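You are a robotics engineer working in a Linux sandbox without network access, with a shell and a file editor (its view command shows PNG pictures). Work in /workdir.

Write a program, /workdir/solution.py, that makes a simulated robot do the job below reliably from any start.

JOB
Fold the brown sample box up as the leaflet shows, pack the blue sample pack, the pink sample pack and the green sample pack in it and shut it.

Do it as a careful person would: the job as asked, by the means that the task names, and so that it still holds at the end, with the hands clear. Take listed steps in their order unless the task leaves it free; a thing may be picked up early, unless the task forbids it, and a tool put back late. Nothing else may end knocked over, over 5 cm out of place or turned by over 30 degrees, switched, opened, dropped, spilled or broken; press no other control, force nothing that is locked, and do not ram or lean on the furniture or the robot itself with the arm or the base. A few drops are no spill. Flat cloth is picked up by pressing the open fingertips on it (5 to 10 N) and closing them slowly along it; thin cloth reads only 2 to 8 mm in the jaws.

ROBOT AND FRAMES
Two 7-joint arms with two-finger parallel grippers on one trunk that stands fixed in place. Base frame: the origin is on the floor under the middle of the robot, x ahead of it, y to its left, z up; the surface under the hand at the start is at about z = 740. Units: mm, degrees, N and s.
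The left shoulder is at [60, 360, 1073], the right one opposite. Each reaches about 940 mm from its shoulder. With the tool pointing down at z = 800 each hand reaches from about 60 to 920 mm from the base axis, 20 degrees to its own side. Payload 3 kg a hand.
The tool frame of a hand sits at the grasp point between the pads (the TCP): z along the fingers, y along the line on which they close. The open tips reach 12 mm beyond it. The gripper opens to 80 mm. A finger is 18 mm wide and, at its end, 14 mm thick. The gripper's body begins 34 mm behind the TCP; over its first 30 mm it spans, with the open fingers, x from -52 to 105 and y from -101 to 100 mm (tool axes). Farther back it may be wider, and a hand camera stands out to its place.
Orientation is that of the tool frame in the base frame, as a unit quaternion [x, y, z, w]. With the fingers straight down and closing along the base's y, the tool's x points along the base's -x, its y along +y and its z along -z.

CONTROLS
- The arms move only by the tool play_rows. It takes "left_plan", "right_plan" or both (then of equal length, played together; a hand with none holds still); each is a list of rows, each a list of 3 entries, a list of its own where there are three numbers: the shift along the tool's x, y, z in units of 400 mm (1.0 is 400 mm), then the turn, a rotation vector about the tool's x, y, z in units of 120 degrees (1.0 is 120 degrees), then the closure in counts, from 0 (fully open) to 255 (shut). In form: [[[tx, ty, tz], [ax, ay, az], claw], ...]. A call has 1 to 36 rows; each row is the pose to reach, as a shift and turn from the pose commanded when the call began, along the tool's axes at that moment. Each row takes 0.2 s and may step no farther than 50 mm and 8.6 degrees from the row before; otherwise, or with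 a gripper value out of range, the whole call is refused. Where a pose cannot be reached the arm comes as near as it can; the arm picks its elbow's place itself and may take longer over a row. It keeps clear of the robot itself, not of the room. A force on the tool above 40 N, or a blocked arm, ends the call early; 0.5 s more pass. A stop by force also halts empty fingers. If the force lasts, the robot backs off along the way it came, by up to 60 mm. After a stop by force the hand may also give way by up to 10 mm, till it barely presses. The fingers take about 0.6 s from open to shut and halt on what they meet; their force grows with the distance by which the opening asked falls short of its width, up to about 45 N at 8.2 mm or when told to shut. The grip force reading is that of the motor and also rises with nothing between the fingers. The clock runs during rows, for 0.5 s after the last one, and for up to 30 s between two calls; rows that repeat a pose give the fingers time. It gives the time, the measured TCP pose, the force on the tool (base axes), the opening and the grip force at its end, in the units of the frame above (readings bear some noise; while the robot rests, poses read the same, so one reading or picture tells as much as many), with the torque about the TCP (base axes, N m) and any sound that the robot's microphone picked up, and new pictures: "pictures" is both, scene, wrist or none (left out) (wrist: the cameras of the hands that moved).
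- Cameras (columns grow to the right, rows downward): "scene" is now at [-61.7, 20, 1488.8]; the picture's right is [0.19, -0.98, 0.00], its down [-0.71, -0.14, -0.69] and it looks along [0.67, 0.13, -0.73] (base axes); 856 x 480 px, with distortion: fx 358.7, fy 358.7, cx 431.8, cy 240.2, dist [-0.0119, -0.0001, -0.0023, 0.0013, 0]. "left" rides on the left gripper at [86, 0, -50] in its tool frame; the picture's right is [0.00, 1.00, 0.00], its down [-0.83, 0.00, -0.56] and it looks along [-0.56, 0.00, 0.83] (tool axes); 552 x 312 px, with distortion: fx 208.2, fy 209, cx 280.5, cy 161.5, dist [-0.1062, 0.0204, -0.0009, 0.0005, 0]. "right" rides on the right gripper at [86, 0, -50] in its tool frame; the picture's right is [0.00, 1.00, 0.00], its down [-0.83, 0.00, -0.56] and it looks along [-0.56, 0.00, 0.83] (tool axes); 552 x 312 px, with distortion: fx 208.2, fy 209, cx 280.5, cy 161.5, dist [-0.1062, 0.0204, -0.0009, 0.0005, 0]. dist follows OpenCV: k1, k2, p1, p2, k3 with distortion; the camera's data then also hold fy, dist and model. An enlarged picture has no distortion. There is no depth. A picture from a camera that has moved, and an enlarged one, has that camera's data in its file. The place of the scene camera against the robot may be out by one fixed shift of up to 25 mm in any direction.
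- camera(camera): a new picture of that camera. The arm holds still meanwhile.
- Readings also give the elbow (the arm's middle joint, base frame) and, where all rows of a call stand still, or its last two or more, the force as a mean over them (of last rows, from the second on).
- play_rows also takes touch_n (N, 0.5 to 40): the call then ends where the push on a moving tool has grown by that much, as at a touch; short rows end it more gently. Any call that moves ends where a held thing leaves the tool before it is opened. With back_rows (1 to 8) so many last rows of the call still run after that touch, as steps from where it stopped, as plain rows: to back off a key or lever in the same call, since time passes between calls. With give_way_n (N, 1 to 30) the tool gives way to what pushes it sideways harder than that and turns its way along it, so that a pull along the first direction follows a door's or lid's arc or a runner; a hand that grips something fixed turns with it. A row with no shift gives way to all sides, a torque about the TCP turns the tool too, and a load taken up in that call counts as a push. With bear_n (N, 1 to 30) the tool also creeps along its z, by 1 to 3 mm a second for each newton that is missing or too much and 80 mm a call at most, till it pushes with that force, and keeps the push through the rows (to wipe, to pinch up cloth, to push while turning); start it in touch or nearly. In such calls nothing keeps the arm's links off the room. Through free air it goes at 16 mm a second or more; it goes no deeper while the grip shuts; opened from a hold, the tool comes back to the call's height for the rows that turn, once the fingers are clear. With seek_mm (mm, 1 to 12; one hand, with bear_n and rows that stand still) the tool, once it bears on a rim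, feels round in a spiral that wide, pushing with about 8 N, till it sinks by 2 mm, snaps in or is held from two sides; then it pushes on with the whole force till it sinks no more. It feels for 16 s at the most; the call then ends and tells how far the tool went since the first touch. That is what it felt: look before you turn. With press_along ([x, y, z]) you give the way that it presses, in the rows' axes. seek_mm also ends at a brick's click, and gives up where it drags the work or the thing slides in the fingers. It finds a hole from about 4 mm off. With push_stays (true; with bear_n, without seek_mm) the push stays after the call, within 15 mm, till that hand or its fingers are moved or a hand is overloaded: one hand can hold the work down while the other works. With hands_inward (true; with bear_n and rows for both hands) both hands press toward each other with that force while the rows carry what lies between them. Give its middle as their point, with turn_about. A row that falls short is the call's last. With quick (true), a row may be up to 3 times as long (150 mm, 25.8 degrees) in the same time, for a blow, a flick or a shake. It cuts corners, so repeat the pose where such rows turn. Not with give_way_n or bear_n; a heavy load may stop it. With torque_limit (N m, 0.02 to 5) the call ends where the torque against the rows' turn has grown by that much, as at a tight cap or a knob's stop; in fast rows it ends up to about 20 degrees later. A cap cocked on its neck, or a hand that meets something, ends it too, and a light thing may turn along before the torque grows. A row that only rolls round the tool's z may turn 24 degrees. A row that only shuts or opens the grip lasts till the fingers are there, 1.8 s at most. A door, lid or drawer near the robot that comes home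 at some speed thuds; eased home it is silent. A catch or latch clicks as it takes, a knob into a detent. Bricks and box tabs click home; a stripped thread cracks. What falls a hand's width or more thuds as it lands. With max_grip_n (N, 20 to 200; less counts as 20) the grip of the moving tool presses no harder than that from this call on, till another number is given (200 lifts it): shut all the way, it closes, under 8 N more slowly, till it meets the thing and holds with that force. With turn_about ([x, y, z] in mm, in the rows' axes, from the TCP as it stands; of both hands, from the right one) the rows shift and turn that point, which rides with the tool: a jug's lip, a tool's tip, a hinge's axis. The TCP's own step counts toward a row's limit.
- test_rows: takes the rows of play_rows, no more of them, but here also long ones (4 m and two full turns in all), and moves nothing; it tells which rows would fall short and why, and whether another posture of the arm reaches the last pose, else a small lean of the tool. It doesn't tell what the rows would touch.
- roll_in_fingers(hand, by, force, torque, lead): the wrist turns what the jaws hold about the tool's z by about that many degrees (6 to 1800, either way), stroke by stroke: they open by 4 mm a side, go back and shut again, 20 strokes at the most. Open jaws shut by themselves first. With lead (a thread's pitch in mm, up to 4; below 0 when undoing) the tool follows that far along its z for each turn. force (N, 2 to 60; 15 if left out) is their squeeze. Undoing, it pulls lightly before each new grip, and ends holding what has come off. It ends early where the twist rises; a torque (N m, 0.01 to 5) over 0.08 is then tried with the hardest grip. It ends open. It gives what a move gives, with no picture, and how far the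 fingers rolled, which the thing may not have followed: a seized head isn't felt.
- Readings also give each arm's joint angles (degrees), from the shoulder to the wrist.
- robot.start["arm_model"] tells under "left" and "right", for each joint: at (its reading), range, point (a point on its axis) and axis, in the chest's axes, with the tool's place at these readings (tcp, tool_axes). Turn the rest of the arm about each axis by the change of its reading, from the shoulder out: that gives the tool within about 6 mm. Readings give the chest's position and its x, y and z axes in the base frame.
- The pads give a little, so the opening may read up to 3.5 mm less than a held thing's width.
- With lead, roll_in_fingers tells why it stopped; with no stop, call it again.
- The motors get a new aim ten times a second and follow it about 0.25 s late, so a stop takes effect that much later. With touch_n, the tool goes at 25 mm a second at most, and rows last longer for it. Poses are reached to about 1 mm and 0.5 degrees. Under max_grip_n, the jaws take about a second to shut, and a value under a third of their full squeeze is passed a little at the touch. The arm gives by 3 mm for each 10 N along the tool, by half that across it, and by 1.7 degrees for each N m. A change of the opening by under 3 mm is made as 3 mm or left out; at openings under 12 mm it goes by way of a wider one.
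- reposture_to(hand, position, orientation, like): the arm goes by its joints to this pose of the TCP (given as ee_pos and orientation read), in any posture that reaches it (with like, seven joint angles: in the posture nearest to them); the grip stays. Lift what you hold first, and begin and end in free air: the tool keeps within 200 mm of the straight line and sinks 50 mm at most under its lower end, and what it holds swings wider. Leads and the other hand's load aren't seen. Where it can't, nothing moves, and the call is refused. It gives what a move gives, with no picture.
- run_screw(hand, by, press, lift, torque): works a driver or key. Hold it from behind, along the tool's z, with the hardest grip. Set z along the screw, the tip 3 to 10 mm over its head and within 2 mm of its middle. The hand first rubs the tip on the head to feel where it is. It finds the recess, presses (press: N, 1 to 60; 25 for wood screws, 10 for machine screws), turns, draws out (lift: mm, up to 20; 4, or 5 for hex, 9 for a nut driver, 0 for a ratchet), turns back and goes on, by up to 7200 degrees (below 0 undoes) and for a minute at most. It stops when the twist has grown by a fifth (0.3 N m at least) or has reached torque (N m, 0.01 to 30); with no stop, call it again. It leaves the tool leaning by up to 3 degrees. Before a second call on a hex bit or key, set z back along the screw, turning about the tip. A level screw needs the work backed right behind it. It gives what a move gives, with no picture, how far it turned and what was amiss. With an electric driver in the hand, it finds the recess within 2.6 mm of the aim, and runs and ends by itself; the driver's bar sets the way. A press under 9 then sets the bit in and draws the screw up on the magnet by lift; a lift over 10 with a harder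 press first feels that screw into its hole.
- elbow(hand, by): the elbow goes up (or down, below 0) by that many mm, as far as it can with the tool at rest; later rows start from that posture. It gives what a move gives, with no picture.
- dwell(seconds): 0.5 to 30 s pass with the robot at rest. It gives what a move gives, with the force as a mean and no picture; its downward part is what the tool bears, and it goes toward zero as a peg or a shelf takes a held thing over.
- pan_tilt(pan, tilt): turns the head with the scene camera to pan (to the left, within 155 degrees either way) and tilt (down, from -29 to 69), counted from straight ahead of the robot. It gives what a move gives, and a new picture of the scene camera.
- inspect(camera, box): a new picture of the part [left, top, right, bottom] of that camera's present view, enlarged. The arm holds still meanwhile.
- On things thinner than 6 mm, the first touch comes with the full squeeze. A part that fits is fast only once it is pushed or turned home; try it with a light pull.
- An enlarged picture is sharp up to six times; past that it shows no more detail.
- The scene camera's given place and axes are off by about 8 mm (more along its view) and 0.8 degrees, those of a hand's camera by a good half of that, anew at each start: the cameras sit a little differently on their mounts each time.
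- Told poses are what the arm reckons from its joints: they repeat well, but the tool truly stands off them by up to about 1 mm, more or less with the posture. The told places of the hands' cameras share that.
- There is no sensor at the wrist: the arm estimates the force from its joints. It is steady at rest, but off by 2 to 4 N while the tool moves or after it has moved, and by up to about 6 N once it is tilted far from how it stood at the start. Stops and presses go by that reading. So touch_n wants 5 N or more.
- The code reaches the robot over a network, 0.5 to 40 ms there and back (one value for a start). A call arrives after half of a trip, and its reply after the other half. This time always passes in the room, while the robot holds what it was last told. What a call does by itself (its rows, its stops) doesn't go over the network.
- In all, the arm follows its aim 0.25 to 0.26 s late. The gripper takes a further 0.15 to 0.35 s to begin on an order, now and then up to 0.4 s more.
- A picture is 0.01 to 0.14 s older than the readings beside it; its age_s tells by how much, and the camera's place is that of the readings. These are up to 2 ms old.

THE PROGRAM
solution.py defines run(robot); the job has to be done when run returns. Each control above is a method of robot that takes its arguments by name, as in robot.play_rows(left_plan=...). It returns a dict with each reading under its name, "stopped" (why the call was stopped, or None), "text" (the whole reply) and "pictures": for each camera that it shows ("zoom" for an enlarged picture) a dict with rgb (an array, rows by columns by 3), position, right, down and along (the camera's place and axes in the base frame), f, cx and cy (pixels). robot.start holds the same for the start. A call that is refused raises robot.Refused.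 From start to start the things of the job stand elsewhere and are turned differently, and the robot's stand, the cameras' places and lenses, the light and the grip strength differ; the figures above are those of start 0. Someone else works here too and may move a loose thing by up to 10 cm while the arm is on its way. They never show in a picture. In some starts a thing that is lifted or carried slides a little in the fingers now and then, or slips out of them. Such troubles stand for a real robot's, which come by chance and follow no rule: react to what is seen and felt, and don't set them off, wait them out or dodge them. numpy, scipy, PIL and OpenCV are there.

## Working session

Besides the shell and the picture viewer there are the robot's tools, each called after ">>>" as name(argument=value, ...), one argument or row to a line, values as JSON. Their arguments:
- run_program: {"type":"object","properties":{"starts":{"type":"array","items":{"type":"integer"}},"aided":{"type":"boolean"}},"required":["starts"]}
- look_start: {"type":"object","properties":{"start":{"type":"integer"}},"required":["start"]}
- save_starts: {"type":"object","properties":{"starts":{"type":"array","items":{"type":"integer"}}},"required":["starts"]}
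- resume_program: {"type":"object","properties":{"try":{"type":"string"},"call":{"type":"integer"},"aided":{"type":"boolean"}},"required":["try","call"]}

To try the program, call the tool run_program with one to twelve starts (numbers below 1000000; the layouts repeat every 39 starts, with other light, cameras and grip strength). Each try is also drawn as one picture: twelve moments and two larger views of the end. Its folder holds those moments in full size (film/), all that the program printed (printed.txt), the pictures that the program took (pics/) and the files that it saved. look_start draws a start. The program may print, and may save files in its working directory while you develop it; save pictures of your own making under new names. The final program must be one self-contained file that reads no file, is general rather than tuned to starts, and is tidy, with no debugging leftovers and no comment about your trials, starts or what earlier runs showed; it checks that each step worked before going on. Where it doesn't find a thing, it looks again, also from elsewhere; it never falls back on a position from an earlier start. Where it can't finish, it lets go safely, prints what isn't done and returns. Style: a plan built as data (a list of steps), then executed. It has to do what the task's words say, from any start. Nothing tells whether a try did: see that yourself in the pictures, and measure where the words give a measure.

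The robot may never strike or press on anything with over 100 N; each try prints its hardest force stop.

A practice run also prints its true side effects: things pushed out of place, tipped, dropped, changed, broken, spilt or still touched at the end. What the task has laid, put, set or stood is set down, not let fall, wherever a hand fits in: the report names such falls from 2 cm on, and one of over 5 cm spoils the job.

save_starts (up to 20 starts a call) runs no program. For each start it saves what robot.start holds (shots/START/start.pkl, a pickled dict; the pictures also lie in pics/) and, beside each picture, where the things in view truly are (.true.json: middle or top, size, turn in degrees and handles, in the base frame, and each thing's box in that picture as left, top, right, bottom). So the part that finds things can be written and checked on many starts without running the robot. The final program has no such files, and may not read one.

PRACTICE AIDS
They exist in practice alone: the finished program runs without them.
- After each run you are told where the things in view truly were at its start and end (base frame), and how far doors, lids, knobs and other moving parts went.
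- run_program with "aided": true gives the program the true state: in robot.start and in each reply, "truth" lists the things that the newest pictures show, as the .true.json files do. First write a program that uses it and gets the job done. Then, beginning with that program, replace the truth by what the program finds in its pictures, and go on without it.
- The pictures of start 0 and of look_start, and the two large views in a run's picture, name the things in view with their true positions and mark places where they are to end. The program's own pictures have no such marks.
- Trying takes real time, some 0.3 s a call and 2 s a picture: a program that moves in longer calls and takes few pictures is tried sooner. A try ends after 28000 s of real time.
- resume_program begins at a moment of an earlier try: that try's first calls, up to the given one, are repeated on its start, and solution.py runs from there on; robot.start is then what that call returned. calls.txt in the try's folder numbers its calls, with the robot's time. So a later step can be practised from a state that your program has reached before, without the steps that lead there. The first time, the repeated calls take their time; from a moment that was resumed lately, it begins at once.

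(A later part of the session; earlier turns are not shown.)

```bash
cd /workdir && wc -l src/*.py && cat src/a_base.py
```

```text
  294 src/a_base.py
  513 src/b_eyes.py
   55 src/b_truth.py
  747 src/c_job.py
   87 src/z_debug.py
 1696 total
"""Folds a flat mailer box up, packs three sample packs in it and shuts it.

Lengths are in mm and angles in degrees.  The box frame has its origin on the table under the
middle of the box's floor, y toward the lid and z up.  The box is worked on with the lid to the
robot's right, so that its +x side is the near one.
"""
from collections import namedtuple
from contextlib import suppress
from functools import partial

import cv2
import numpy as np
from scipy.optimize import least_squares
from scipy.spatial.transform import Rotation

TABLE = 740.0                 # height of the table top
CARD = 2.7                    # thickness of the card
PACK = (104.0, 40.0, 18.0)
COLOURS = ('blue', 'pink', 'green')

# The blank, as distances from the middle of the floor or between creases.
SIDE_X, END_Y, EAR_Y, WING_X = 91.5, 81.6, 78.2, 87.0
WALL, WALL_TOP, INNER_WALL, LID, FLAP, WING = 48.1, 6.8, 47.2, 153.0, 39.4, 39.5

# The hands.
HANDS = ('left', 'right')
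TIP, FINGER, HALF_PAD = 11.7, 14.0, 9.0   # tip beyond the TCP, its thickness and half its width
SHOULDER = {'left': (60.0, 360.0), 'right': (60.0, -360.0)}
REST_JOINTS = [-115.6, 49.4, 96.0, 144.3, -59.5, 61.2, -67.3]   # elbow out, clear of the view


class Trouble(Exception):
    """A step could not go on as planned."""


# ---------------------------------------------------------------------------------- geometry

def vec(*values):
    return np.array(values, float)


def unit(v):
    return np.asarray(v, float) / np.linalg.norm(v)


def heading(angle):
    return vec(np.cos(np.radians(angle)), np.sin(np.radians(angle)))


def wrap(angle, period=360):
    return (angle + period / 2) % period - period / 2


def turn(axis, angle):
    return Rotation.from_rotvec(unit(axis) * np.radians(angle)).as_matrix()


def angle_between(a, b):
    return np.degrees(Rotation.from_matrix(a.T @ b).magnitude())


def axes(z, x):
    """The orientation with this z axis and its x axis as near to x as can be."""
    z = unit(z)
    x = unit(x - z * np.dot(x, z))
    return np.column_stack([x, np.cross(z, x), z])


def sweep(first, last, step):
    """Evenly spaced values from first to last, at most step apart."""
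    return np.linspace(first, last, int(np.ceil(abs(last - first) / step)) + 1)


UP = vec(0, 0, 1)
DOWNWARD = axes(-UP, vec(-1, 0, 0))


class Pose(namedtuple('Pose', 'p R gap')):
    """Place and orientation of a TCP, and the opening of its jaws."""

    def moved(self, shift):
        return self._replace(p=self.p + shift)

    def raised(self, height):
        return self.moved(UP * height)

    def opened(self, gap):
        return self._replace(gap=gap)


class Frame:
    """A place on the table and a turn about the vertical."""

    def __init__(self, x, y, yaw):
        self.x, self.y, self.yaw = x, y, yaw
        self.origin, self.R = vec(x, y, TABLE), turn(UP, yaw)

    def to_base(self, points):
        return self.origin + np.asarray(points, float) @ self.R.T

    def to_local(self, points):
        return (np.asarray(points, float) - self.origin) @ self.R

    def tool(self, tip, z, x, gap=0):
        """The pose with the middle of the fingertips at tip; all given in this frame."""
        return Pose(self.to_base(tip - unit(z) * TIP), self.R @ axes(z, x), gap)

    def toward(self, other, share):
        return Frame(*(vec(self.x, self.y) * (1 - share) + vec(other.x, other.y) * share),
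                     self.yaw + wrap(other.yaw - self.yaw) * share)

    def near(self, other, distance, angle):
        return (np.linalg.norm(self.origin - other.origin) < distance
                and abs(wrap(self.yaw - other.yaw)) < angle)


# -------------------------------------------------------------------------------------- arms

def other(hand):
    return 'right' if hand == 'left' else 'left'


def rest_pose(hand, gap):
    side = 1 if hand == 'left' else -1
    return Pose(vec(470, 500 * side, 930), turn(UP, -90 * side) @ DOWNWARD, gap)


def yaw_and_tilt(R, hand):
    """Splits an orientation into a turn within this wrist's range and a tilt vector."""
    axis = np.cross(-UP, R[:, 2])
    size = np.linalg.norm(axis)
    tilt = axis * np.arctan2(size, -R[2, 2]) / max(size, 1e-9)
    x = Rotation.from_rotvec(-tilt).apply(R[:, 0])
    middle = -60 if hand == 'left' else 60
    return middle + wrap(np.degrees(np.arctan2(-x[1], -x[0])) - middle), tilt


def between(a, b, share):
    rotvec = Rotation.from_matrix(a.R.T @ b.R).as_rotvec()
    return Pose(a.p + (b.p - a.p) * share, a.R @ Rotation.from_rotvec(rotvec * share).as_matrix(), b.gap)


def row(start, pose):
    rotvec = Rotation.from_matrix(start.R.T @ pose.R).as_rotvec()
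    return [(start.R.T @ (pose.p - start.p) / 400).tolist(), (np.degrees(rotvec) / 120).tolist(),
            int(round(255 * (1 - np.clip(pose.gap, 0, 80) / 80)))]


class Arms:
    """Moves the hands through poses given in the base frame."""

    def __init__(self, robot):
        self.robot, self.readings, self.clicks = robot, dict(robot.start), 0
        self.aim = {hand: self.measured(hand) for hand in HANDS}
        self.aim_is_exact = dict.fromkeys(HANDS, False)
        self.holder = 'right'     # the hand that steadies the work

    def call(self, control, **arguments):
        try:
            reply = getattr(self.robot, control)(**arguments)
        except self.robot.Refused as refusal:
            raise Trouble(f'{control} was refused: {refusal}')
        self.readings.update(reply)
        self.clicks += sum(line.count('click') for line in reply['text'].split('\n') if 'heard' in line)
        return reply

    def measured(self, hand):
        R = Rotation.from_quat(self.readings[hand + '_orientation']).as_matrix()
        return Pose(vec(*self.readings[hand + '_ee_pos']), R, self.width(hand))

    def width(self, hand):
        return self.readings[hand + '_grip_width']

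    def force(self, hand):
        return vec(*self.readings[hand + '_wrist_force'])

    def wait(self, seconds):
        self.call('dwell', seconds=seconds)

    def move(self, paths, step=45.0, **options):
        """Runs each hand along its list of poses, in rows of at most step mm."""
        rows, last = [], self.aim
        for poses in zip(*paths.values()):
            goal = dict(zip(paths, poses))
            count = max(max(np.linalg.norm(goal[h].p - last[h].p) / step,
                            angle_between(last[h].R, goal[h].R) / 8, 1) for h in goal)
            shares = np.linspace(0, 1, int(np.ceil(count)) + 1)[1:]
            rows += [{h: between(last[h], goal[h], share) for h in goal} for share in shares]
            last = goal
        while rows:
            count = 1
            while count < min(36, len(rows)) and all(
                    angle_between(self.aim[h].R, rows[count][h].R) < 115 for h in paths):
                count += 1
            batch, rows = rows[:count], rows[count:]
            plans = {h + '_plan': [row(self.aim[h], r[h]) for r in batch] for h in paths}
            reply = self.call('play_rows', **plans, **options)
            self.aim = {**self.aim, **batch[-1]}
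            short = [line for line in reply['text'].split('\n') if 'out of reach' in line]
            if short or 'bear_n' in options:
                self.aim_is_exact.update(dict.fromkeys(paths, False))
            why = reply['stopped'] or (short[0] if short and not all(map(self.arrived, paths)) else None)
            if why:
                for hand in HANDS if 'limit' in why else paths:
                    self.aim[hand] = self.measured(hand).opened(self.aim[hand].gap)
                    self.aim_is_exact[hand] = False
                if 'held thing left' not in why:
                    raise Trouble(why)
                self.move({h: [batch[-1][h]] for h in paths}, step=min(step, 10), **options)

    def given(self, hand):
        """How far the hand stands off its aim."""
        return self.measured(hand).p - self.aim[hand].p

    def arrived(self, hand):
        return np.linalg.norm(self.given(hand)) < 3 and angle_between(self.measured(hand).R, self.aim[hand].R) < 2

    def go(self, hand, *poses, **options):
        self.move({hand: poses}, **options)

    def grip(self, hand, gap, **options):
        self.go(hand, self.aim[hand].opened(gap), **options)

    def feel(self, hand, goal, force):
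        """Goes straight toward goal; tells whether it touched something on the way."""
        start = self.aim[hand]
        try:
            self.go(hand, goal, step=5, touch_n=force)
        except Trouble as trouble:
            if 'as much as was asked' not in str(trouble):
                raise
            way = unit(goal.p - start.p)
            self.aim[hand] = goal._replace(p=start.p + way * (way @ (self.aim[hand].p - start.p)))
            return True
        return False

    def bear(self, hand, force, free):
        """Presses down with this force; free is the force read before the touch."""
        for _ in range(4):
            missing = force - (self.force(hand) - free)[2]
            if abs(missing) < 1.5:
                break
            self.go(hand, self.aim[hand].raised(-np.clip(missing / 2.6, -6, 6)), step=2)

    def crossing(self, hand, goal, z, count):
        """Poses at the height z on the straight way to goal, turning within the wrist's range."""
        start = self.aim[hand]
        (yaw0, tilt0), (yaw1, tilt1) = yaw_and_tilt(start.R, hand), yaw_and_tilt(goal.R, hand)
        a, b = vec(*start.p[:2], z), vec(*goal.p[:2], z)
        poses = [start._replace(p=a)]
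        for k in np.linspace(0, 1, count + 1)[1:]:
            tilt = Rotation.from_rotvec(tilt0 + (tilt1 - tilt0) * k).as_matrix()
            poses.append(Pose(a + (b - a) * k, tilt @ turn(UP, yaw0 + (yaw1 - yaw0) * k) @ DOWNWARD, goal.gap))
        return poses

    def travel(self, goals, height=110):
        """Rises to at least this height over the table, crosses over and comes down at the goals."""
        turns = [abs(yaw_and_tilt(goal.R, h)[0] - yaw_and_tilt(self.aim[h].R, h)[0]) for h, goal in goals.items()]
        count = int(max(turns) // 30) + 1
        self.move({h: self.crossing(h, goal, max(TABLE + height, self.aim[h].p[2], goal.p[2]), count) + [goal]
                   for h, goal in goals.items()})

    def settle(self, hand):
        """Goes to the rest pose by the joints, which also makes the aim exact again."""
        pose = rest_pose(hand, self.aim[hand].gap)
        self.call('reposture_to', hand=hand, position=pose.p.tolist(), like=REST_JOINTS,
                  orientation=Rotation.from_matrix(pose.R).as_quat().tolist())
        self.aim[hand], self.aim_is_exact[hand] = pose, True

    def away(self, hands):
        return [hand for hand in hands if np.linalg.norm(self.aim[hand].p - rest_pose(hand, 0).p) > 1]

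    def park(self, *hands):
        hands = hands or HANDS
        if self.away(hands):
            self.travel({hand: rest_pose(hand, self.aim[hand].gap) for hand in self.away(hands)})
        for hand in hands:
            bent = np.abs(np.subtract(self.readings[hand + '_joint angles'], REST_JOINTS)).max()
            if bent > 8 or not self.aim_is_exact[hand] or not self.arrived(hand):
                self.settle(hand)

    def let_go(self):
        """Draws the hands back along their fingers, the steadying one last, and parks them."""
        for hand in self.away((other(self.holder), self.holder)):
            with suppress(Trouble):
                if 1.5 < self.width(hand) < 30:
                    self.grip(hand, min(self.width(hand) + 30, 42))
                self.go(hand, self.aim[hand].moved(-self.aim[hand].R[:, 2] * 60), step=15)
        for height in (230, 160):
            for hand in sorted(self.away(HANDS), key=lambda h: -self.aim[h].p[2]):
                with suppress(Trouble):
                    self.travel({hand: rest_pose(hand, self.aim[hand].gap)}, height)
        for hand in HANDS:
            self.settle(hand)
```

```bash
cd /workdir && sed -n 1,420p src/c_job.py
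```

```text
# ------------------------------------------------------------------------- poses at the box

def pressing(box, spot, camera, lean=(0, 0), angle=0, height=CARD):
    """Shut fingers standing on the card at spot, the hand leaning toward lean by angle."""
    c, s = heading(angle)
    R = axes(-UP * c - vec(*lean, 0) * s, vec(*camera, 0))
    corners = np.array([R @ vec(a * HALF_PAD, b * FINGER, TIP) for a in (-1, 1) for b in (-1, 1)])
    lowest = corners[corners[:, 2] < corners[:, 2].min() + 0.5].mean(0)
    return Pose(box.to_base(vec(*spot, height) - lowest), box.R @ R, 0)


def across(box, point, lean, gap, camera, x=0):
    """Jaws that close in the box's y-z plane, their tips round point (y, z), leaning to the lid's end."""
    c, s = heading(lean)
    return box.tool(vec(x, *point), vec(0, -s, -c), vec(camera, 0, 0), gap)


def poking(box, point, lean, camera, corner):
    """Shut fingers with one long edge of their tips (corner: 1 front, -1 back) at point (y, z)."""
    c, s = heading(lean)
    front = vec(0, -c, s)
    return box.tool(vec(0, *point) - front * corner * HALF_PAD, vec(0, -s, -c), front * camera)


def on_lid(wall, lid, along, out=CARD / 2):
    """(y, z) on the lid's outer face, for these angles of the back wall and the lid."""
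    return (vec(END_Y, CARD / 2) + WALL * heading(wall) + along * heading(wall + lid)
            + out * heading(wall + lid - 90))


def on_flap(lid, flap, along, out=CARD / 2):
    return on_lid(90, lid, LID, 0) + along * heading(90 + lid + flap) + out * heading(lid + flap)


def on_inner_wall(wall, roll, along):
    """(y, z) on the inner wall's outer face, its two upper creases being bent by roll each."""
    reach = (WALL * heading(wall) + WALL_TOP * heading(wall + roll) + along * heading(wall + 2 * roll)
             + CARD / 2 * heading(wall + 2 * roll - 90))
    return vec(-END_Y - reach[0], CARD / 2 + reach[1])


# A panel that is swung up by the lifter while the other hand holds the card down at spot, leaning
# away by slant.  The lifter cants toward side so that one corner of its tips leads, and leans
# outward as the panel rises (lean: angles of the panel, leans at them).
Crease = namedtuple('Crease', 'lifter hinge outward length side cant lean spot away slant')
NEAR_LEAN, FAR_LEAN = ((40, 90), (0, 20)), ((70, 130), (0, 12))
LEFTWARD, RIGHTWARD = (0, -1), (0, 1)
CREASES = {
    'near wing': Crease('left', (WING_X, 188), (1, 0), WING, LEFTWARD, 12, NEAR_LEAN, (-45, 265), RIGHTWARD, 12),
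    'far wing': Crease('right', (-WING_X, 250), (-1, 0), WING, RIGHTWARD, 12, FAR_LEAN, (35, 180), LEFTWARD, 12),
    'flap': Crease('right', (0, END_Y + WALL + LID), (0, 1), FLAP, (1, 0), 0, ((40, 90), (0, 15)),
                   (0, 170), LEFTWARD, 12),
    'front wall': Crease('left', (0, -END_Y), (0, -1), WALL + WALL_TOP + INNER_WALL, (1, 0), 12, NEAR_LEAN,
                         (0, 35), RIGHTWARD, 0),
}


def facing_side(box):
    return 1 if box.R[0, 0] < 0 else -1


def side_crease(box, side):
    """How a side wall is raised where the blank lies, with each hand keeping to its own side."""
    facing, outward = side == facing_side(box), box.R[:, 0] * side
    lifter = 'left' if outward[1] > (-0.05 if facing else 0.05) else 'right'
    left = np.sign(box.R[1, 1])
    own = left if lifter == 'left' else -left
    shift = left * np.clip(reach('left', box.origin) - 700, 0, 35)
    spot = (-35 * side, shift - 20 * own)
    slant = np.clip((reach(other(lifter), box.to_base((*spot, 0))) - 735) / 2.8, 16, 30)
    return Crease(lifter, (side * SIDE_X, shift + 20 * own), (side, 0), WALL, (0, own), 12,
                  NEAR_LEAN if facing else FAR_LEAN, spot, (0, -own), slant)


def holding(box, crease):
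    camera = np.negative(crease.outward) if crease.slant else (-1, 0)
    return pressing(box, crease.spot, camera, crease.away, crease.slant)


def within_reach(hand, pose):
    """Goes by the wrist, which stands about 205 mm behind the TCP."""
    return reach(hand, pose.p - pose.R[:, 2] * 205) < 770


class Swing:
    """Poses of a fingertip's corner in the plane in which a panel swings about its crease."""

    def __init__(self, box, crease):
        self.box, self.crease = box, crease
        self.hinge, self.out = vec(*crease.hinge, CARD / 2), vec(*crease.outward, 0)

    def at(self, point, lean=0):
        R = axes(-UP, self.out)
        side = np.sign(R[:, 1] @ vec(*self.crease.side, 0))
        R = turn(np.cross(UP, self.out), lean) @ R @ turn(UP, side * 20) @ turn((1, 0, 0), side * self.crease.cant)
        corner = self.hinge + self.out * point[0] + UP * point[1]
        return Pose(self.box.to_base(corner - R @ vec(-HALF_PAD, side * FINGER, TIP)), self.box.R @ R, 0)

    def under(self, angle, short=0):
        """The point of the panel's outer face that lies short of its free edge by so much."""
        return (self.crease.length - short) * heading(angle) + CARD / 2 * heading(angle - 90)

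    def pressed(self, arms):
        """How far the panel holds the lifter back from its aim; a mm is about 2.5 N."""
        return arms.given(self.crease.lifter) @ self.box.R @ self.out

    def pushing(self, angle, bite):
        lean, depth = np.interp(angle, *self.crease.lean), 13
        if angle > 90 - lean:
            return self.at(self.under(angle, depth) + bite * heading(angle + 90), lean)
        point = self.under(angle) - vec(bite, 0) - depth * heading(90 - lean)
        return self.at((point[0], max(point[1], 1.5)), lean)


# ---------------------------------------------------------------------------------- the job

class Job:
    def __init__(self, robot):
        self.arms = Arms(robot)
        self.eyes = Eyes(self.arms)
        self.station = self.berth = None       # where the box is folded, and where it is packed
        self.trouble = ''                      # what went wrong in the last attempt

    # ---- common moves

    def approach(self, goals, height=110):
        """Brings the hands to the box and makes sure that it still is where it was seen."""
        self.arms.travel(goals, height)
        if not self.eyes.box_in_place():
            raise Trouble('the box has been moved')

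    def hold_down(self, hand, pose, force):
        free, self.arms.holder = self.arms.force(hand), hand
        self.arms.go(hand, pose.raised(-force / 3), step=4)
        self.arms.bear(hand, force, free)

    # ---- making room

    def choose_station(self):
        """Within easy reach, with room for the hands behind the box and for the packs to its left."""
        edge, y, (xs, ys) = self.eyes.edge, min(-40, self.eyes.left - 345), self.eyes.obstacles.T
        behind = xs[(ys > y - 330) & (ys < y + 80)].min(initial=MAP_X.max())
        self.station = Frame(np.clip(min(570, behind - 255), edge + 80, edge + 190), y, 180)
        self.berth = Frame(max(self.station.x, edge + 115), y, 180)

    def blank_route(self):
        """Places of the blank on its way; one that lies the wrong way round swings over the front edge."""
        box, route = self.eyes.box, []
        if abs(wrap(box.yaw - 180)) > 75:
            yaws = sweep(wrap(box.yaw), 180, 90)
            route = [Frame(self.eyes.edge + 125, min(box.y, -200), yaw) for yaw in yaws]
        return route + [self.station]

    def work_zone(self):
        outline = [(s * x, y, 0) for s in (-1, 1) for x, y in ((140, -137), (90, -184), (140, 265), (80, 322))]
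        stops = [self.eyes.box] + self.blank_route()
        points = [a.toward(b, k).to_base(outline) for a, b in zip(stops, stops[1:]) for k in np.linspace(0, 1, 6)]
        points.append(self.station.to_base([(40, -205, 0), (-40, -205, 0), (155, -145, 0), (-155, -145, 0)]))
        return cv2.convexHull(np.concatenate(points)[:, :2].astype(np.float32))

    def packs_in_the_way(self, margin=8):
        zone = self.work_zone()
        return [c for c, pack in self.eyes.packs.items() if clearance(footprint(pack), zone) < margin]

    def free_spot(self, colour):
        """The nearest place for this pack outside the work zone where all packs can still be gripped."""
        pack, zone, edge, left = self.eyes.packs[colour], self.work_zone(), self.eyes.edge, self.eyes.left
        others = [p for c, p in self.eyes.packs.items() if c != colour]
        best, lowest = None, np.inf
        for yaw in (0, 90):
            for x in np.arange(edge + 45, edge + 350, 15):
                for y in np.arange(self.station.y + 170, left - 40, 12):
                    spot = Frame(x, y, yaw)
                    cost = np.linalg.norm(spot.origin - pack.origin) + 80 * (yaw == 0)
                    if (cost < lowest and 340 < reach('left', spot.origin) < 750
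                            and clearance(footprint(spot), zone) > 14
                            and all(room_to_grip(spot, p) > 6 and room_to_grip(p, spot) > 6 for p in others)):
                        best, lowest = spot, cost
        if best is None:
            raise Trouble(f'there is no free place for the {colour} pack')
        return best

    def clear_packs(self):
        for _ in COLOURS:
            in_the_way = self.packs_in_the_way()
            if in_the_way:
                colour = min(in_the_way, key=lambda c: reach('left', self.eyes.packs[c].origin))
                self.draw_into_reach(colour)
                self.move_pack(colour, self.free_spot(colour), 0)
                self.arms.park()
                self.eyes.find_packs()

    def first_side_in_reach(self):
        box = self.eyes.box
        crease = side_crease(box, facing_side(box))
        return ('out of reach' not in self.trouble
                and within_reach(other(crease.lifter), holding(box, crease))
                and within_reach(crease.lifter, Swing(box, crease).at((crease.length, 0)))
                and within_reach(crease.lifter, Swing(box, crease).pushing(142, 2)))

    def drag_blank(self):
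        """Shut fingers press lightly on the flat blank and take it along, though not all the way."""
        arms, box = self.arms, self.eyes.box
        way = vec(max(self.station.x, self.eyes.edge + 150), self.station.y, TABLE) - box.origin
        way *= min(105 / np.linalg.norm(way), 1.5)
        start = pressing(Frame(*(box.origin - way / 4)[:2], 0), (0, 0), RIGHT_OF_ROBOT)
        self.approach({'right': start.raised(8)})
        self.hold_down('right', start, 5)
        arms.go('right', arms.aim['right'].moved(way), step=3, bear_n=5)
        arms.go('right', start.moved(way).raised(25), step=8)

    def slide_box(self, route):
        """Takes the box by a raised side wall and slides it along the route."""
        def pinch(place, gap):
            wall = vec(side * heading(angle)[0], 0, heading(angle)[1])
            return place.tool(vec(side * SIDE_X, 0, CARD / 2) + wall * 26, -wall, vec(0, camera, 0), gap)

        arms, place = self.arms, self.eyes.box
        side = max((1, -1), key=lambda s: self.eyes.angles[panel(s, 'side')] + 10 * s)
        angle, camera = self.eyes.angles[panel(side, 'side')], 0
        for goal in route:
            best = np.sign(place.toward(goal, 0.5).R[:2, 1] @ RIGHT_OF_ROBOT)
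            if best != camera:
                if camera:
                    arms.grip('right', 30)
                    arms.go('right', arms.aim['right'].raised(40))
                come = arms.travel if camera else self.approach
                camera = best
                come({'right': pinch(place, 30).raised(40)}, 80)
                arms.go('right', pinch(place, 30), step=15)
                arms.grip('right', 0)
            arms.go('right', *[pinch(place.toward(goal, s), 0).raised(1) for s in np.linspace(0, 1, 15)[1:]], step=15)
            place = goal
        arms.grip('right', 30)
        arms.go('right', arms.aim['right'].raised(50))

    # ---- folding

    def raise_edge(self, swing, holder, hold, top):
        """Holds the card down, presses a fingertip's corner against the panel's cut edge and lifts it."""
        def felt_level(point, height):
            """How much higher than thought a surface lies that the fingertip has come to rest on."""
            return arms.measured(lifter).p[2] - swing.at((point, height - CARD / 2)).p[2]

        arms, crease = self.arms, swing.crease
        lifter, start = crease.lifter, crease.length + 6
        overhang = self.eyes.edge - swing.box.to_base(swing.hinge + swing.out * crease.length)[0]
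        self.approach({holder: hold.raised(6), lifter: swing.at((start, 4))})
        free, arms.holder = arms.force(holder), holder
        if abs(overhang) < 18:
            # By the table's edge the fingertip has to pass just over the table: it feels the card's height.
            spot = crease.length - 34
            arms.go(lifter, *[swing.at(point) for point in ((start, 18), (spot, 18), (spot, 4))], step=20)
            arms.go(lifter, swing.at((spot, -0.5)), step=3)
            swing.hinge[2] += felt_level(spot, CARD)
            arms.go(lifter, *[swing.at(point) for point in ((spot, 18), (start, 18), (start, 4))], step=20)
        low = -CARD / 2 + (-1.5 if overhang >= 18 else 0.5 if overhang > -18 else -2)
        arms.move({holder: [hold.raised(-7)], lifter: [swing.at((start, low))]}, step=3)
        arms.bear(holder, 23, free)
        if overhang <= -18:
            # On the table it slides along just touching.
            swing.hinge[2] += felt_level(start, 0)
            arms.go(lifter, *[swing.at((start - way, -CARD / 2 - 0.7)) for way in (0, 2, 4, 6)])
            low = -CARD / 2 - 0.7 - np.clip(felt_level(start, 0) - 0.3, 0, 1.5)
        for bite in (6, 8.5, 11, 13.5):
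            arms.go(lifter, swing.at((crease.length - bite, low)), step=2)
            if swing.pressed(arms) > 4:
                break
        if swing.pressed(arms) < 2:
            raise Trouble('the fingertip has missed the edge')
        swing.hinge += swing.out * (swing.pressed(arms) + 0.7 - bite)
        arms.go(lifter, *[swing.at(swing.under(a, 7) + vec(0, low + CARD / 2 + min(a / 3, 2))) for a in sweep(3, top, 3)])

    def crease(self, name, top, dwell=4):
        """Bends a panel over to the angle top, from where it springs back part of the way."""
        arms, box, angle = self.arms, self.eyes.box, self.eyes.angles[name]
        crease = CREASES.get(name) or side_crease(box, 1 if name == 'near side' else -1)
        lifter, holder, swing, hold = crease.lifter, other(crease.lifter), Swing(box, crease), holding(box, crease)
        first = max(15, angle - 12)
        if angle < 18:
            self.raise_edge(swing, holder, hold, 60)
            if swing.pressed(arms) < 1.2:
                raise Trouble('the fingertip has slipped off the edge')
            height = swing.under(first)[1]
            arms.go(lifter, swing.at(swing.under(45) + vec(10, 4)), swing.at((crease.length + 8, height)),
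                    swing.at((crease.length + 5, 1.5)), step=10)
        else:
            self.approach({holder: hold.raised(6), lifter: swing.pushing(first, -6)})
            self.hold_down(holder, hold, 22)
        arms.go(lifter, *[swing.pushing(a, np.interp(a, (60, 120), (6, 2))) for a in sweep(first, top, 5)])
        arms.wait(dwell)
        back = [swing.pushing(a, 0) for a in np.linspace(top, top * 0.5, 6)]
        arms.move({lifter: back + [back[-1].raised(50)], holder: [arms.aim[holder]] * 6 + [hold.raised(70)]})

    def fold_ears(self, end, enough):
        """Pinches each ear of the front (end -1) or back (1) and rolls it in about its crease."""
        def pinch(side, angle, gap, up=0):
            c, s = heading(self.eyes.angles[panel(side, 'side')] + 3)
            wall, inward = vec(side * c, 0, s), vec(-side * s, 0, c)
            ear = vec(0, end, 0) * heading(angle)[0] + inward * heading(angle)[1]
            return box.tool(vec(side * SIDE_X, end * EAR_Y, CARD / 2) + wall * (26 + up) + ear * 30, -wall, ear, gap)

        arms, box, hand = self.arms, self.eyes.box, 'left' if end < 0 else 'right'
        hold = pressing(box, (0, 190 if end < 0 else -160), (0, -end))
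        ears = {side: self.eyes.angles[panel(side, 'front ear' if end < 0 else 'back ear')] for side in (-1, 1)}
        for k, side in enumerate(side for side in ears if ears[side] < enough):
            start = ears[side]
            if k == 0:
                self.approach({other(hand): hold.raised(6), hand: pinch(side, start, 30, 35)})
                self.hold_down(other(hand), hold, 16)
                arms.go(hand, pinch(side, start, 30), step=15)
            else:
                arms.travel({hand: pinch(side, start, 30)}, 90)
            arms.grip(hand, 0)
            arms.go(hand, *[pinch(side, a, 0) for a in sweep(start, 150, 7.9)[1:]])
            arms.wait(4)
            arms.go(hand, *[pinch(side, a, 0) for a in sweep(150, 90, 7.9)[1:]])
            arms.go(hand, *[pinch(side, 90, 20)] * 3, pinch(side, 90, 20, 50))
        arms.go(other(hand), hold.raised(70))

    def press_back_ears(self, enough):
        """Pushes the back ears further in, so that they stay clear of the back wall."""
        def push(side, angle, off=0):
            c, s = heading(angle)
            point = (vec(side * SIDE_X, EAR_Y) + 40 * vec(-side * s, c) + (CARD / 2 + off) * vec(side * c, s)
                     + vec(-side * FINGER, HALF_PAD))
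            return box.tool(vec(*point, 25), -UP, vec(0, 1, 0))

        arms, box = self.arms, self.eyes.box
        hold = pressing(box, (0, -55), (0, -1), (0, -1), 10)
        ears = {side: self.eyes.angles[panel(side, 'back ear')] for side in (-1, 1)}
        for k, side in enumerate(side for side in ears if ears[side] < enough):
            start = push(side, ears[side], 10)
            if k == 0:
                self.approach({'left': hold.raised(6), 'right': start.raised(35)})
                self.hold_down('left', hold, 20)
            arms.travel({'right': start}, 80)
            arms.go('right', *[push(side, a) for a in sweep(ears[side], 163, 5)])
            arms.go('right', *[push(side, a) for a in sweep(160, 70, 10)])
        arms.move({'left': [hold.raised(80)], 'right': [arms.aim['right'].raised(60)]})

    def lift_front_wall(self):
        arms, box = self.arms, self.eyes.box
        swing, hold = Swing(box, CREASES['front wall']), holding(box, CREASES['front wall'])
        self.raise_edge(swing, 'right', hold, 66)
        arms.go('left', arms.aim['left'].moved(box.R @ vec(0, -75, 5)), step=15)
        arms.go('right', hold.raised(80))

    def roll_front_wall(self):
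        """The leading finger raises the front wall and rolls the inner wall over; the palm seats its tabs."""
        def jaws(point, lean, gap, share=0):
            """Point lies at the leading (share 1) or trailing (-1) pad, or between them."""
            return across(box, point - share * gap / 2 * heading(lean), -lean, gap, 1, x=-45)

        def leading_back(point, lean):
            return jaws(point - FINGER * heading(lean), lean, 44, 1)

        def side_grip(gap, down=0):
            c, s = heading(87)
            wall = vec(c, 0, s)
            return box.tool(vec(SIDE_X, 50, CARD / 2) + wall * (24 - down),
                            -wall * heading(15)[0] - vec(0, heading(15)[1], 0), vec(0, 1, 0), gap)

        arms, box = self.arms, self.eyes.box
        start = min(self.eyes.angles['front wall'], 60)
        if self.eyes.angles['wall top'] < 25:
            path = [leading_back(on_inner_wall(start, 0, INNER_WALL) - vec(14, 12), 0)]
            path += [leading_back(on_inner_wall(a, 0, INNER_WALL) - vec(0, 12), 0) for a in sweep(start, 60, 10)]
            course = [(68, 3, 5), (78, 5, 10), (91, 7, 20)] + [(92, roll, 20) for roll in (12, 17, 22, 27, 33)]
            path += [leading_back(on_inner_wall(wall, roll, 37 + roll / 5), lean) for wall, roll, lean in course]
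            path += [jaws(on_inner_wall(91, roll, 36), 20, 44, 1) for roll in (38, 43, 47)]
        else:
            outer_face = [vec(-END_Y - 2, 0) + 41 * heading(180 - a) for a in sweep(start - 14, 90, 8)]
            path = [jaws(point, 20, 70, -1) for point in outer_face]
            path += [jaws(outer_face[-1], 20, gap, -1) for gap in (62, 53, 44, 44)]
        path += [jaws(vec(-83.5, z), lean, gap, -1) for z, lean, gap in (
            (35, 17, 44), (33, 13, 44), (31, 10, 41), (28, 7, 37), (26, 5, 33), (24, 2, 29), (23, 0, 25),
            (22, 0, 21), (21, 0, 17), (21, 0, 13))]
        self.approach({'right': side_grip(30).raised(40), 'left': path[0].raised(50)}, 150)
        arms.move({'right': [side_grip(30)], 'left': path[:1]}, step=15)
        arms.grip('right', 0)
        arms.holder = 'right'
        arms.go('right', side_grip(0, 3))
        arms.go('left', *path[1:], step=8)
        # Where the tabs scrape on the floor, a firm squeeze lifts them.  After that the jaws only
        # guide the inner wall: squeezed, it could not slide down.
        upright = partial(jaws, vec(-78.3, 20), 0)
        arms.go('left', *[upright(8.5)] * 4)
        for _ in range(4):
            if arms.width('left') < 10.3:
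                break
            for gap in (0, 20, 8.5):
                arms.go('left', *[upright(gap)] * 4)
        arms.go('left', jaws(vec(-78.3, 4), 0, 8.5), step=4)
        clicks = arms.clicks
        for _ in range(2):
            if arms.clicks < clicks + 2:
                arms.go('left', *[arms.aim['left']] * 18, bear_n=30)
        arms.go('left', *[arms.aim['left'].opened(16)] * 18, bear_n=30)
        arms.go('left', arms.aim['left'].raised(17), step=3)
        arms.grip('left', 40)
        arms.go('left', arms.aim['left'].raised(65), step=15)
        arms.grip('right', 30)
        arms.go('right', arms.aim['right'].moved(box.R @ vec(0, 40, 70)))

    def seat_front_wall(self):
        arms, box = self.arms, self.eyes.box
        top = across(box, (-EAR_Y, WALL + CARD), 0, 0, 1, x=-10)
        self.approach({'left': top.raised(10)})
        self.hold_down('left', top, 27)
        arms.go('left', top.raised(25), step=5)

    def raise_back_wall(self):
        """The tray is tipped a little, so that a finger gets under the lid and swings it up."""
        def pinch(tip, gap, up=0):
            point = vec(-END_Y, 0) + 3.4 * heading(tip) + (28 + up) * heading(tip + 90)
            return across(box, point, -tip, gap, -1)

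        def finger(point):
            """The camera has to be on top, which takes the wrist near the end of its range."""
```

```bash
cd /workdir && sed -n 420,760p src/c_job.py
```

```text
            """The camera has to be on top, which takes the wrist near the end of its range."""
            pose = poking(box, point, 40, 1, 1)
            return pose._replace(R=pose.R @ turn(UP, -13))

        def push(angle):
            return finger(on_lid(angle, 0, 135, 3))

        arms, box = self.arms, self.eyes.box
        self.approach({'left': pinch(0, 30).raised(40), 'right': finger((335, 18))})
        arms.go('left', pinch(0, 30), step=15)
        arms.grip('left', 0)
        arms.holder = 'left'
        arms.go('left', pinch(10, 0, 1))
        arms.go('right', finger((262, 18)), step=10)
        arms.go('left', pinch(0, 0))
        arms.go('right', *[push(a) for a in sweep(8, 95, 6.5)], step=20)
        arms.wait(3)
        arms.go('right', *[push(a) for a in sweep(90, 30, 12)], finger((350, 110)), step=30)
        arms.grip('left', 30)
        arms.go('left', pinch(0, 30, 60))

    # ---- packing

    def drag_pack(self, colour, touch, shift):
        """A fingertip rests lightly on the pack and takes it along."""
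        arms = self.arms
        arms.travel({'left': touch.raised(10)})
        if not arms.feel('left', touch.raised(-4), 5):
            raise Trouble(f'the {colour} pack is not where it was seen')
        arms.go('left', arms.aim['left'].raised(-1.5))
        arms.go('left', arms.aim['left'].moved(shift), step=5)
        arms.go('left', arms.aim['left'].raised(10), step=4)
        arms.go('left', arms.aim['left'].raised(50))

    def draw_into_reach(self, colour):
        """A pack too far away for an upright hand is pulled nearer by a leaning one."""
        pack = self.eyes.packs[colour]
        if reach('left', pack.origin) > 775:
            way = unit(SHOULDER['left'] - pack.origin[:2])
            touch = pressing(Frame(pack.x, pack.y, 0), (0, 0), -way, way, 35, PACK[2])
            self.drag_pack(colour, touch, vec(*way, 0) * (reach('left', pack.origin) - 745))
            self.arms.park()
            self.eyes.find_packs()

    def hover_over(self, colour):
        """Comes down over the pack, and follows it if it is moved meanwhile."""
        pack, height = self.eyes.packs[colour], 70
        for _ in range(6):
            self.arms.travel({'left': grasp(pack, 60).raised(height + pack.z - PACK[2] / 2)}, 0)
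            last, pack = pack, self.eyes.pack_below('left', colour)
            steady = np.linalg.norm(pack.origin - last.origin) < (15 if height == 70 else 5)
            if steady and height < 70:
                return pack
            height = 45 if steady else 70
        raise Trouble(f'the {colour} pack does not keep still')

    def pick(self, colour):
        self.draw_into_reach(colour)
        arms, pack = self.arms, self.hover_over(colour)
        room = min(room_to_grip(pack, p) for c, p in self.eyes.packs.items() if c != colour)
        pose = grasp(pack, np.clip(56 + 2 * (room - 3), 46, 62)).raised(pack.z - PACK[2] / 2)
        arms.go('left', pose.raised(45), pose.raised(18), step=20)
        if arms.feel('left', pose, 8):
            raise Trouble(f'the fingers met something beside the {colour} pack')
        arms.grip('left', 0, max_grip_n=25)
        self.check_grip(colour)

    def holds_pack(self):
        return abs(self.arms.width('left') - PACK[1]) < 6 and self.arms.aim['left'].gap == 0

    def check_grip(self, colour):
        if not self.holds_pack():
            raise Trouble(f'the {colour} pack is not in the fingers')

    def carry(self, goal):
        """Takes the held pack to above goal, just over the other packs and, near the box, over its walls."""
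        box, poses = self.eyes.box, []
        tray = box.to_base([(-140, -85, 0), (140, -85, 0), (140, 320, 0), (-140, 320, 0)])[:, :2].astype(np.float32)
        for pose in self.arms.crossing('left', goal, goal.p[2], 16):
            height = np.interp(clearance([pose.p[:2]], tray), (62, 100), (WALL + 13, PACK[2] + 8))
            poses.append(pose._replace(p=vec(*pose.p[:2], TABLE + height + GRIP_HEIGHT + TIP)))
        self.arms.go('left', *poses)

    def put(self, colour, place, floor):
        """Sets the held pack down at place, on the height floor."""
        arms, pose = self.arms, grasp(place, 0).raised(floor)
        self.carry(pose)
        self.check_grip(colour)
        held = self.eyes.pack_in_hand('left', colour)
        along = -pose.R[:, 0] * (pose.R[:, 0] @ (held.origin - arms.measured('left').p))
        above, pose = arms.aim['left'].moved(along), pose.moved(along)
        arms.go('left', above)
        arms.feel('left', pose.raised(-2), 7)
        if (arms.measured('left').p - pose.p)[2] > 14:
            arms.go('left', above, step=15)
            raise Trouble(f'the {colour} pack met something on its way down')
        arms.grip('left', PACK[1] + 4.5, max_grip_n=200)
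        arms.go('left', arms.aim['left'].raised(25), step=8)
        arms.go('left', arms.aim['left'].raised(45))

    def move_pack(self, colour, place, floor):
        """If the pack cannot be set down at place, it goes back to where it was."""
        self.pick(colour)
        source = self.eyes.packs[colour]
        try:
            self.put(colour, place, floor)
        except Trouble:
            if self.holds_pack():
                self.put(colour, source, source.z - PACK[2] / 2)
            raise

    def pack(self, colour, x):
        box = self.eyes.box
        self.move_pack(colour, Frame(*box.to_base((x, 4, 0))[:2], box.yaw + 90), CARD)

    def push_packs_over(self):
        """Slides the first two packs toward the far side, which leaves room for the third."""
        def finger(x):
            return box.tool(vec(x + FINGER, y, 9), -UP, vec(0, -1, 0))

        box = self.eyes.box
        x, y, _ = box.to_local(self.eyes.packs['pink'].origin)
        self.approach({'left': finger(x + PACK[1] / 2 + 7).raised(55)})
        if self.arms.feel('left', finger(x + PACK[1] / 2 + 7), 8):
            raise Trouble('the fingers met something beside the pink pack')
        self.arms.go('left', finger(2), step=5)
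        self.arms.go('left', finger(9), finger(9).raised(70), step=20)

    def packs_under_the_wings(self):
        box = self.eyes.box
        return [c for c, pack in self.eyes.packs.items() if abs(box.to_local(pack.origin)[0]) > 56]

    def centre_pack(self):
        box, colour = self.eyes.box, self.packs_under_the_wings()[0]
        x, y, _ = box.to_local(self.eyes.packs[colour].origin)
        touch = pressing(box, (x - np.sign(x) * 6, y), (1, 0), height=CARD + PACK[2])
        self.drag_pack(colour, touch, box.R @ vec(np.sign(x) * 48 - x, 0, 0))

    # ---- shutting

    def shut_lid(self):
        """The right hand swings the lid over while the left one guides the flap in."""
        def push(wall, lid, lean, along):
            return poking(box, on_lid(wall, lid, along), lean, -1, 1 if wall + lid < 180 - lean else -1)

        def straddle(lid, gap=60):
            """One finger behind the back wall, the other one on the lid."""
            behind = vec(END_Y + 1, 39)
            offset, along = on_lid(90, lid, 0) - behind, heading(90 + lid)
            reach_on = -offset @ along + np.sqrt((offset @ along) ** 2 - offset @ offset + gap ** 2)
            chord = offset + reach_on * along
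            return across(box, behind + chord / 2, np.degrees(np.arctan2(chord[1], -chord[0])), gap, -1)

        def guide(lid, flap, out=CARD / 2):
            return poking(box, on_flap(lid, flap, 23, out), -20, 1, -1)

        arms, box, wall = self.arms, self.eyes.box, self.eyes.angles['back wall']
        hold = poking(box, (-83, 51), -40, 1, -0.6)
        self.approach({'left': hold.raised(8), 'right': push(wall - 18, 0, 40, 135)}, 220)
        self.hold_down('left', hold.raised(1), 10)
        arms.go('right', *[push(a, 0, 40, 130) for a in sweep(wall - 8, 90, 10)],
                *[push(90, lid, 45, along) for lid, along in ((10, 120), (20, 110), (30, 100), (45, 85))], step=25)
        arms.go('right', across(box, on_lid(90, 45, 75), 45, 0, -1))
        arms.go('right', *[across(box, on_lid(90, 48, along), 42, 60, -1) for along in (70, 60, 50, 40, 30, 22)],
                straddle(50), step=10)
        arms.go('left', hold.raised(10), poking(box, (-130, 75), -40, 1, -1), poking(box, (-130, 190), -20, 1, -1))
        arms.go('left', guide(50, 55, 20), guide(50, 62), step=20)
        course = ((55, 75), (62, 88), (68, 99), (74, 100), (79, 99))
        arms.move({'left': [guide(*c) for c in course], 'right': [straddle(c[0]) for c in course]}, step=6)
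        arms.go('right', straddle(82), straddle(85), step=4)
        arms.go('left', poking(box, (-120, 90), -20, 1, -1))
        arms.go('right', *[straddle(lid) for lid in (90, 93, 96)], step=4)
        arms.park('left')
        off = straddle(92)
        arms.go('right', off.moved(-off.R[:, 2] * 8), off.moved(-off.R[:, 2] * 80), step=8)

    # ---- checks

    def folded(self, least, *names):
        return all(self.eyes.angles[name] >= least for name in names)

    def is_shut(self):
        return self.eyes.angles['back wall'] + self.eyes.angles['lid'] > 175

    def in_box(self, colour):
        x, y, _ = self.eyes.box.to_local(self.eyes.packs[colour].origin)
        return abs(x) < 66 and abs(y - 3) < 22 and self.eyes.packs[colour].z < 18


RIGHT_OF_ROBOT = (0, -1)
GRIP_HEIGHT = 7.5    # of the fingertips over the underside of a gripped pack


def panel(side, name):
    return ('near ' if side > 0 else 'far ') + name


def reach(hand, point):
    return np.linalg.norm(point[:2] - SHOULDER[hand])


def footprint(pack, length=PACK[0], width=PACK[1]):
    """Points round a rectangle that lies on the pack's middle."""
    ring = [(a * length / 2, b * width / 2, 0) for a in np.linspace(-1, 1, 7) for b in (-1, 0, 1) if 1 in (abs(a), abs(b))]
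    return pack.to_base(ring)[:, :2]


def clearance(points, polygon):
    return -max(cv2.pointPolygonTest(polygon, (float(x), float(y)), True) for x, y in points)


def room_to_grip(pack, neighbour):
    """The least distance between the neighbour and the pack or the jaws, open to 56 mm, round it."""
    taken = np.concatenate([footprint(pack), footprint(pack, 2 * HALF_PAD, 56 + 2 * FINGER)])
    return clearance(taken, cv2.convexHull(footprint(neighbour).astype(np.float32)))


def grasp(pack, gap):
    camera = 1 if wrap(pack.yaw - 80, 360) ** 2 < 90 ** 2 else -1
    return pack.tool(vec(0, 0, GRIP_HEIGHT), -UP, vec(camera, 0, 0), gap)


# --------------------------------------------------------------------------------- the plan

# A step is done when its check holds; act(attempt) is tried until then, at most tries times.  Its
# shapes are angles at which it may leave panels; those that all of them name are measured after it.
# Its needs are steps that set right whatever has been disturbed since.
Step = namedtuple('Step', 'what act check shapes tries needs', defaults=[(), 4, ()])

LATCHED = {'front wall': 90, 'wall top': 87, 'inner wall': 93, 'near side': 89, 'far side': 89,
           'near front ear': 90, 'far front ear': 90}
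CURLED = {'front wall': 51, 'wall top': 42, 'inner wall': 63}
LID_SHAPES = [{'back wall': wall, 'lid': lid, 'flap': flap} for wall, lid, flap in ((88, 93, 87), (48, 40, 58), (46, 22, 54))]


def make_plan(job):
    eyes = job.eyes

    def fold(what, act, names, usual, least):
        return Step(what, act, partial(job.folded, least, *names), [dict.fromkeys(names, usual)], 5)

    def crease(name, top, usual, least, dwell=4):
        def act(attempt):
            job.crease(name, top + min(4 * attempt, 11) * (eyes.angles[name] > 0.8 * usual), dwell)
        return fold(f'fold the {name} up', act, [name], usual, least)._replace(tries=8)

    def pack(colour, x):
        return Step(f'pack the {colour} pack', lambda k: job.pack(colour, x), partial(job.in_box, colour), tries=8)

    def clear(margin):
        return Step('clear the packs off the work place', lambda k: job.clear_packs(),
                    lambda: not job.packs_in_the_way(margin), tries=6)

    def slide(what, route, distance, angle):
        return Step(what, lambda k: job.slide_box(route()), lambda: eyes.box.near(route()[-1], distance, angle))

    def needing(needs, *steps):
        return [step._replace(needs=(*needs, *step.needs)) for step in steps]

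    first, second = (panel(side * facing_side(eyes.box), 'side') for side in (1, -1))
    front_ears, back_ears = ([panel(side, f'{end} ear') for side in (1, -1)] for end in ('front', 'back'))
    within_reach = Step('bring the blank within reach', lambda k: job.drag_blank(), job.first_side_in_reach, tries=6)
    return [
        clear(8),
        *needing([clear(0), within_reach], crease(first, 142, 78, 70)),
        *needing([clear(0)], slide('lay the blank square', job.blank_route, 10, 2.5)),
        *needing(
            [clear(-5), slide('put the blank back', job.blank_route, 30, 6)],
            crease(second, 142, 78, 70),
            fold('fold the front ears in', lambda k: job.fold_ears(-1, 68), front_ears, 80, 68),
            fold('fold the back ears in', lambda k: job.fold_ears(1, 60), back_ears, 80, 60),
            fold('lift the front wall', lambda k: job.lift_front_wall(), ['front wall'], 21, 14),
            Step('roll the inner wall over', lambda k: job.roll_front_wall(), partial(job.folded, 80, 'front wall'),
                 [LATCHED, CURLED]),
            Step('click the tabs in', lambda k: job.seat_front_wall(), lambda: job.arms.clicks >= 2, tries=2),
            fold('press the back ears in', lambda k: job.press_back_ears(84), back_ears, 88, 84),
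            crease('near wing', 161, 89, 84),
            crease('far wing', 160, 89, 84),
            crease('flap', 102, 54, 45, 0.5)),
        slide('set the tray well on the table', lambda: [job.berth], 15, 4),
        *needing(
            [slide('put the tray back', lambda: [job.berth], 30, 6)],
            fold('raise the back wall', lambda k: job.raise_back_wall(), ['back wall'], 38, 25),
            pack('blue', -36),
            pack('pink', 26),
            Step('make room for the green pack', lambda k: job.push_packs_over(),
                 lambda: eyes.box.to_local(eyes.packs['pink'].origin)[0] < -14),
            pack('green', 42),
            Step('leave room for the wings', lambda k: job.centre_pack(), lambda: not job.packs_under_the_wings()),
            Step('shut the lid', lambda k: job.shut_lid(), job.is_shut, LID_SHAPES)),
    ]


def carry_out(job, step):
    for attempt in range(step.tries):
        if step.check():
            return True
        for need in step.needs:
            carry_out(job, need)
        try:
            step.act(attempt)
            job.arms.park()
            job.trouble = ''
        except Trouble as trouble:
            job.trouble = str(trouble)
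            print(f'{step.what}: {trouble}')
            job.arms.let_go()
        job.eyes.look(step.shapes)
    return step.check()


def run(robot):
    job = Job(robot)
    plan = []
    try:
        for hand in HANDS:
            job.arms.settle(hand)
        job.eyes.survey()
        job.choose_station()
        plan = make_plan(job)
        while plan and carry_out(job, plan[0]):
            plan.pop(0)
    except Trouble as trouble:
        print(trouble)
    if plan:
        print('Not done:', '; '.join(step.what for step in plan))
```

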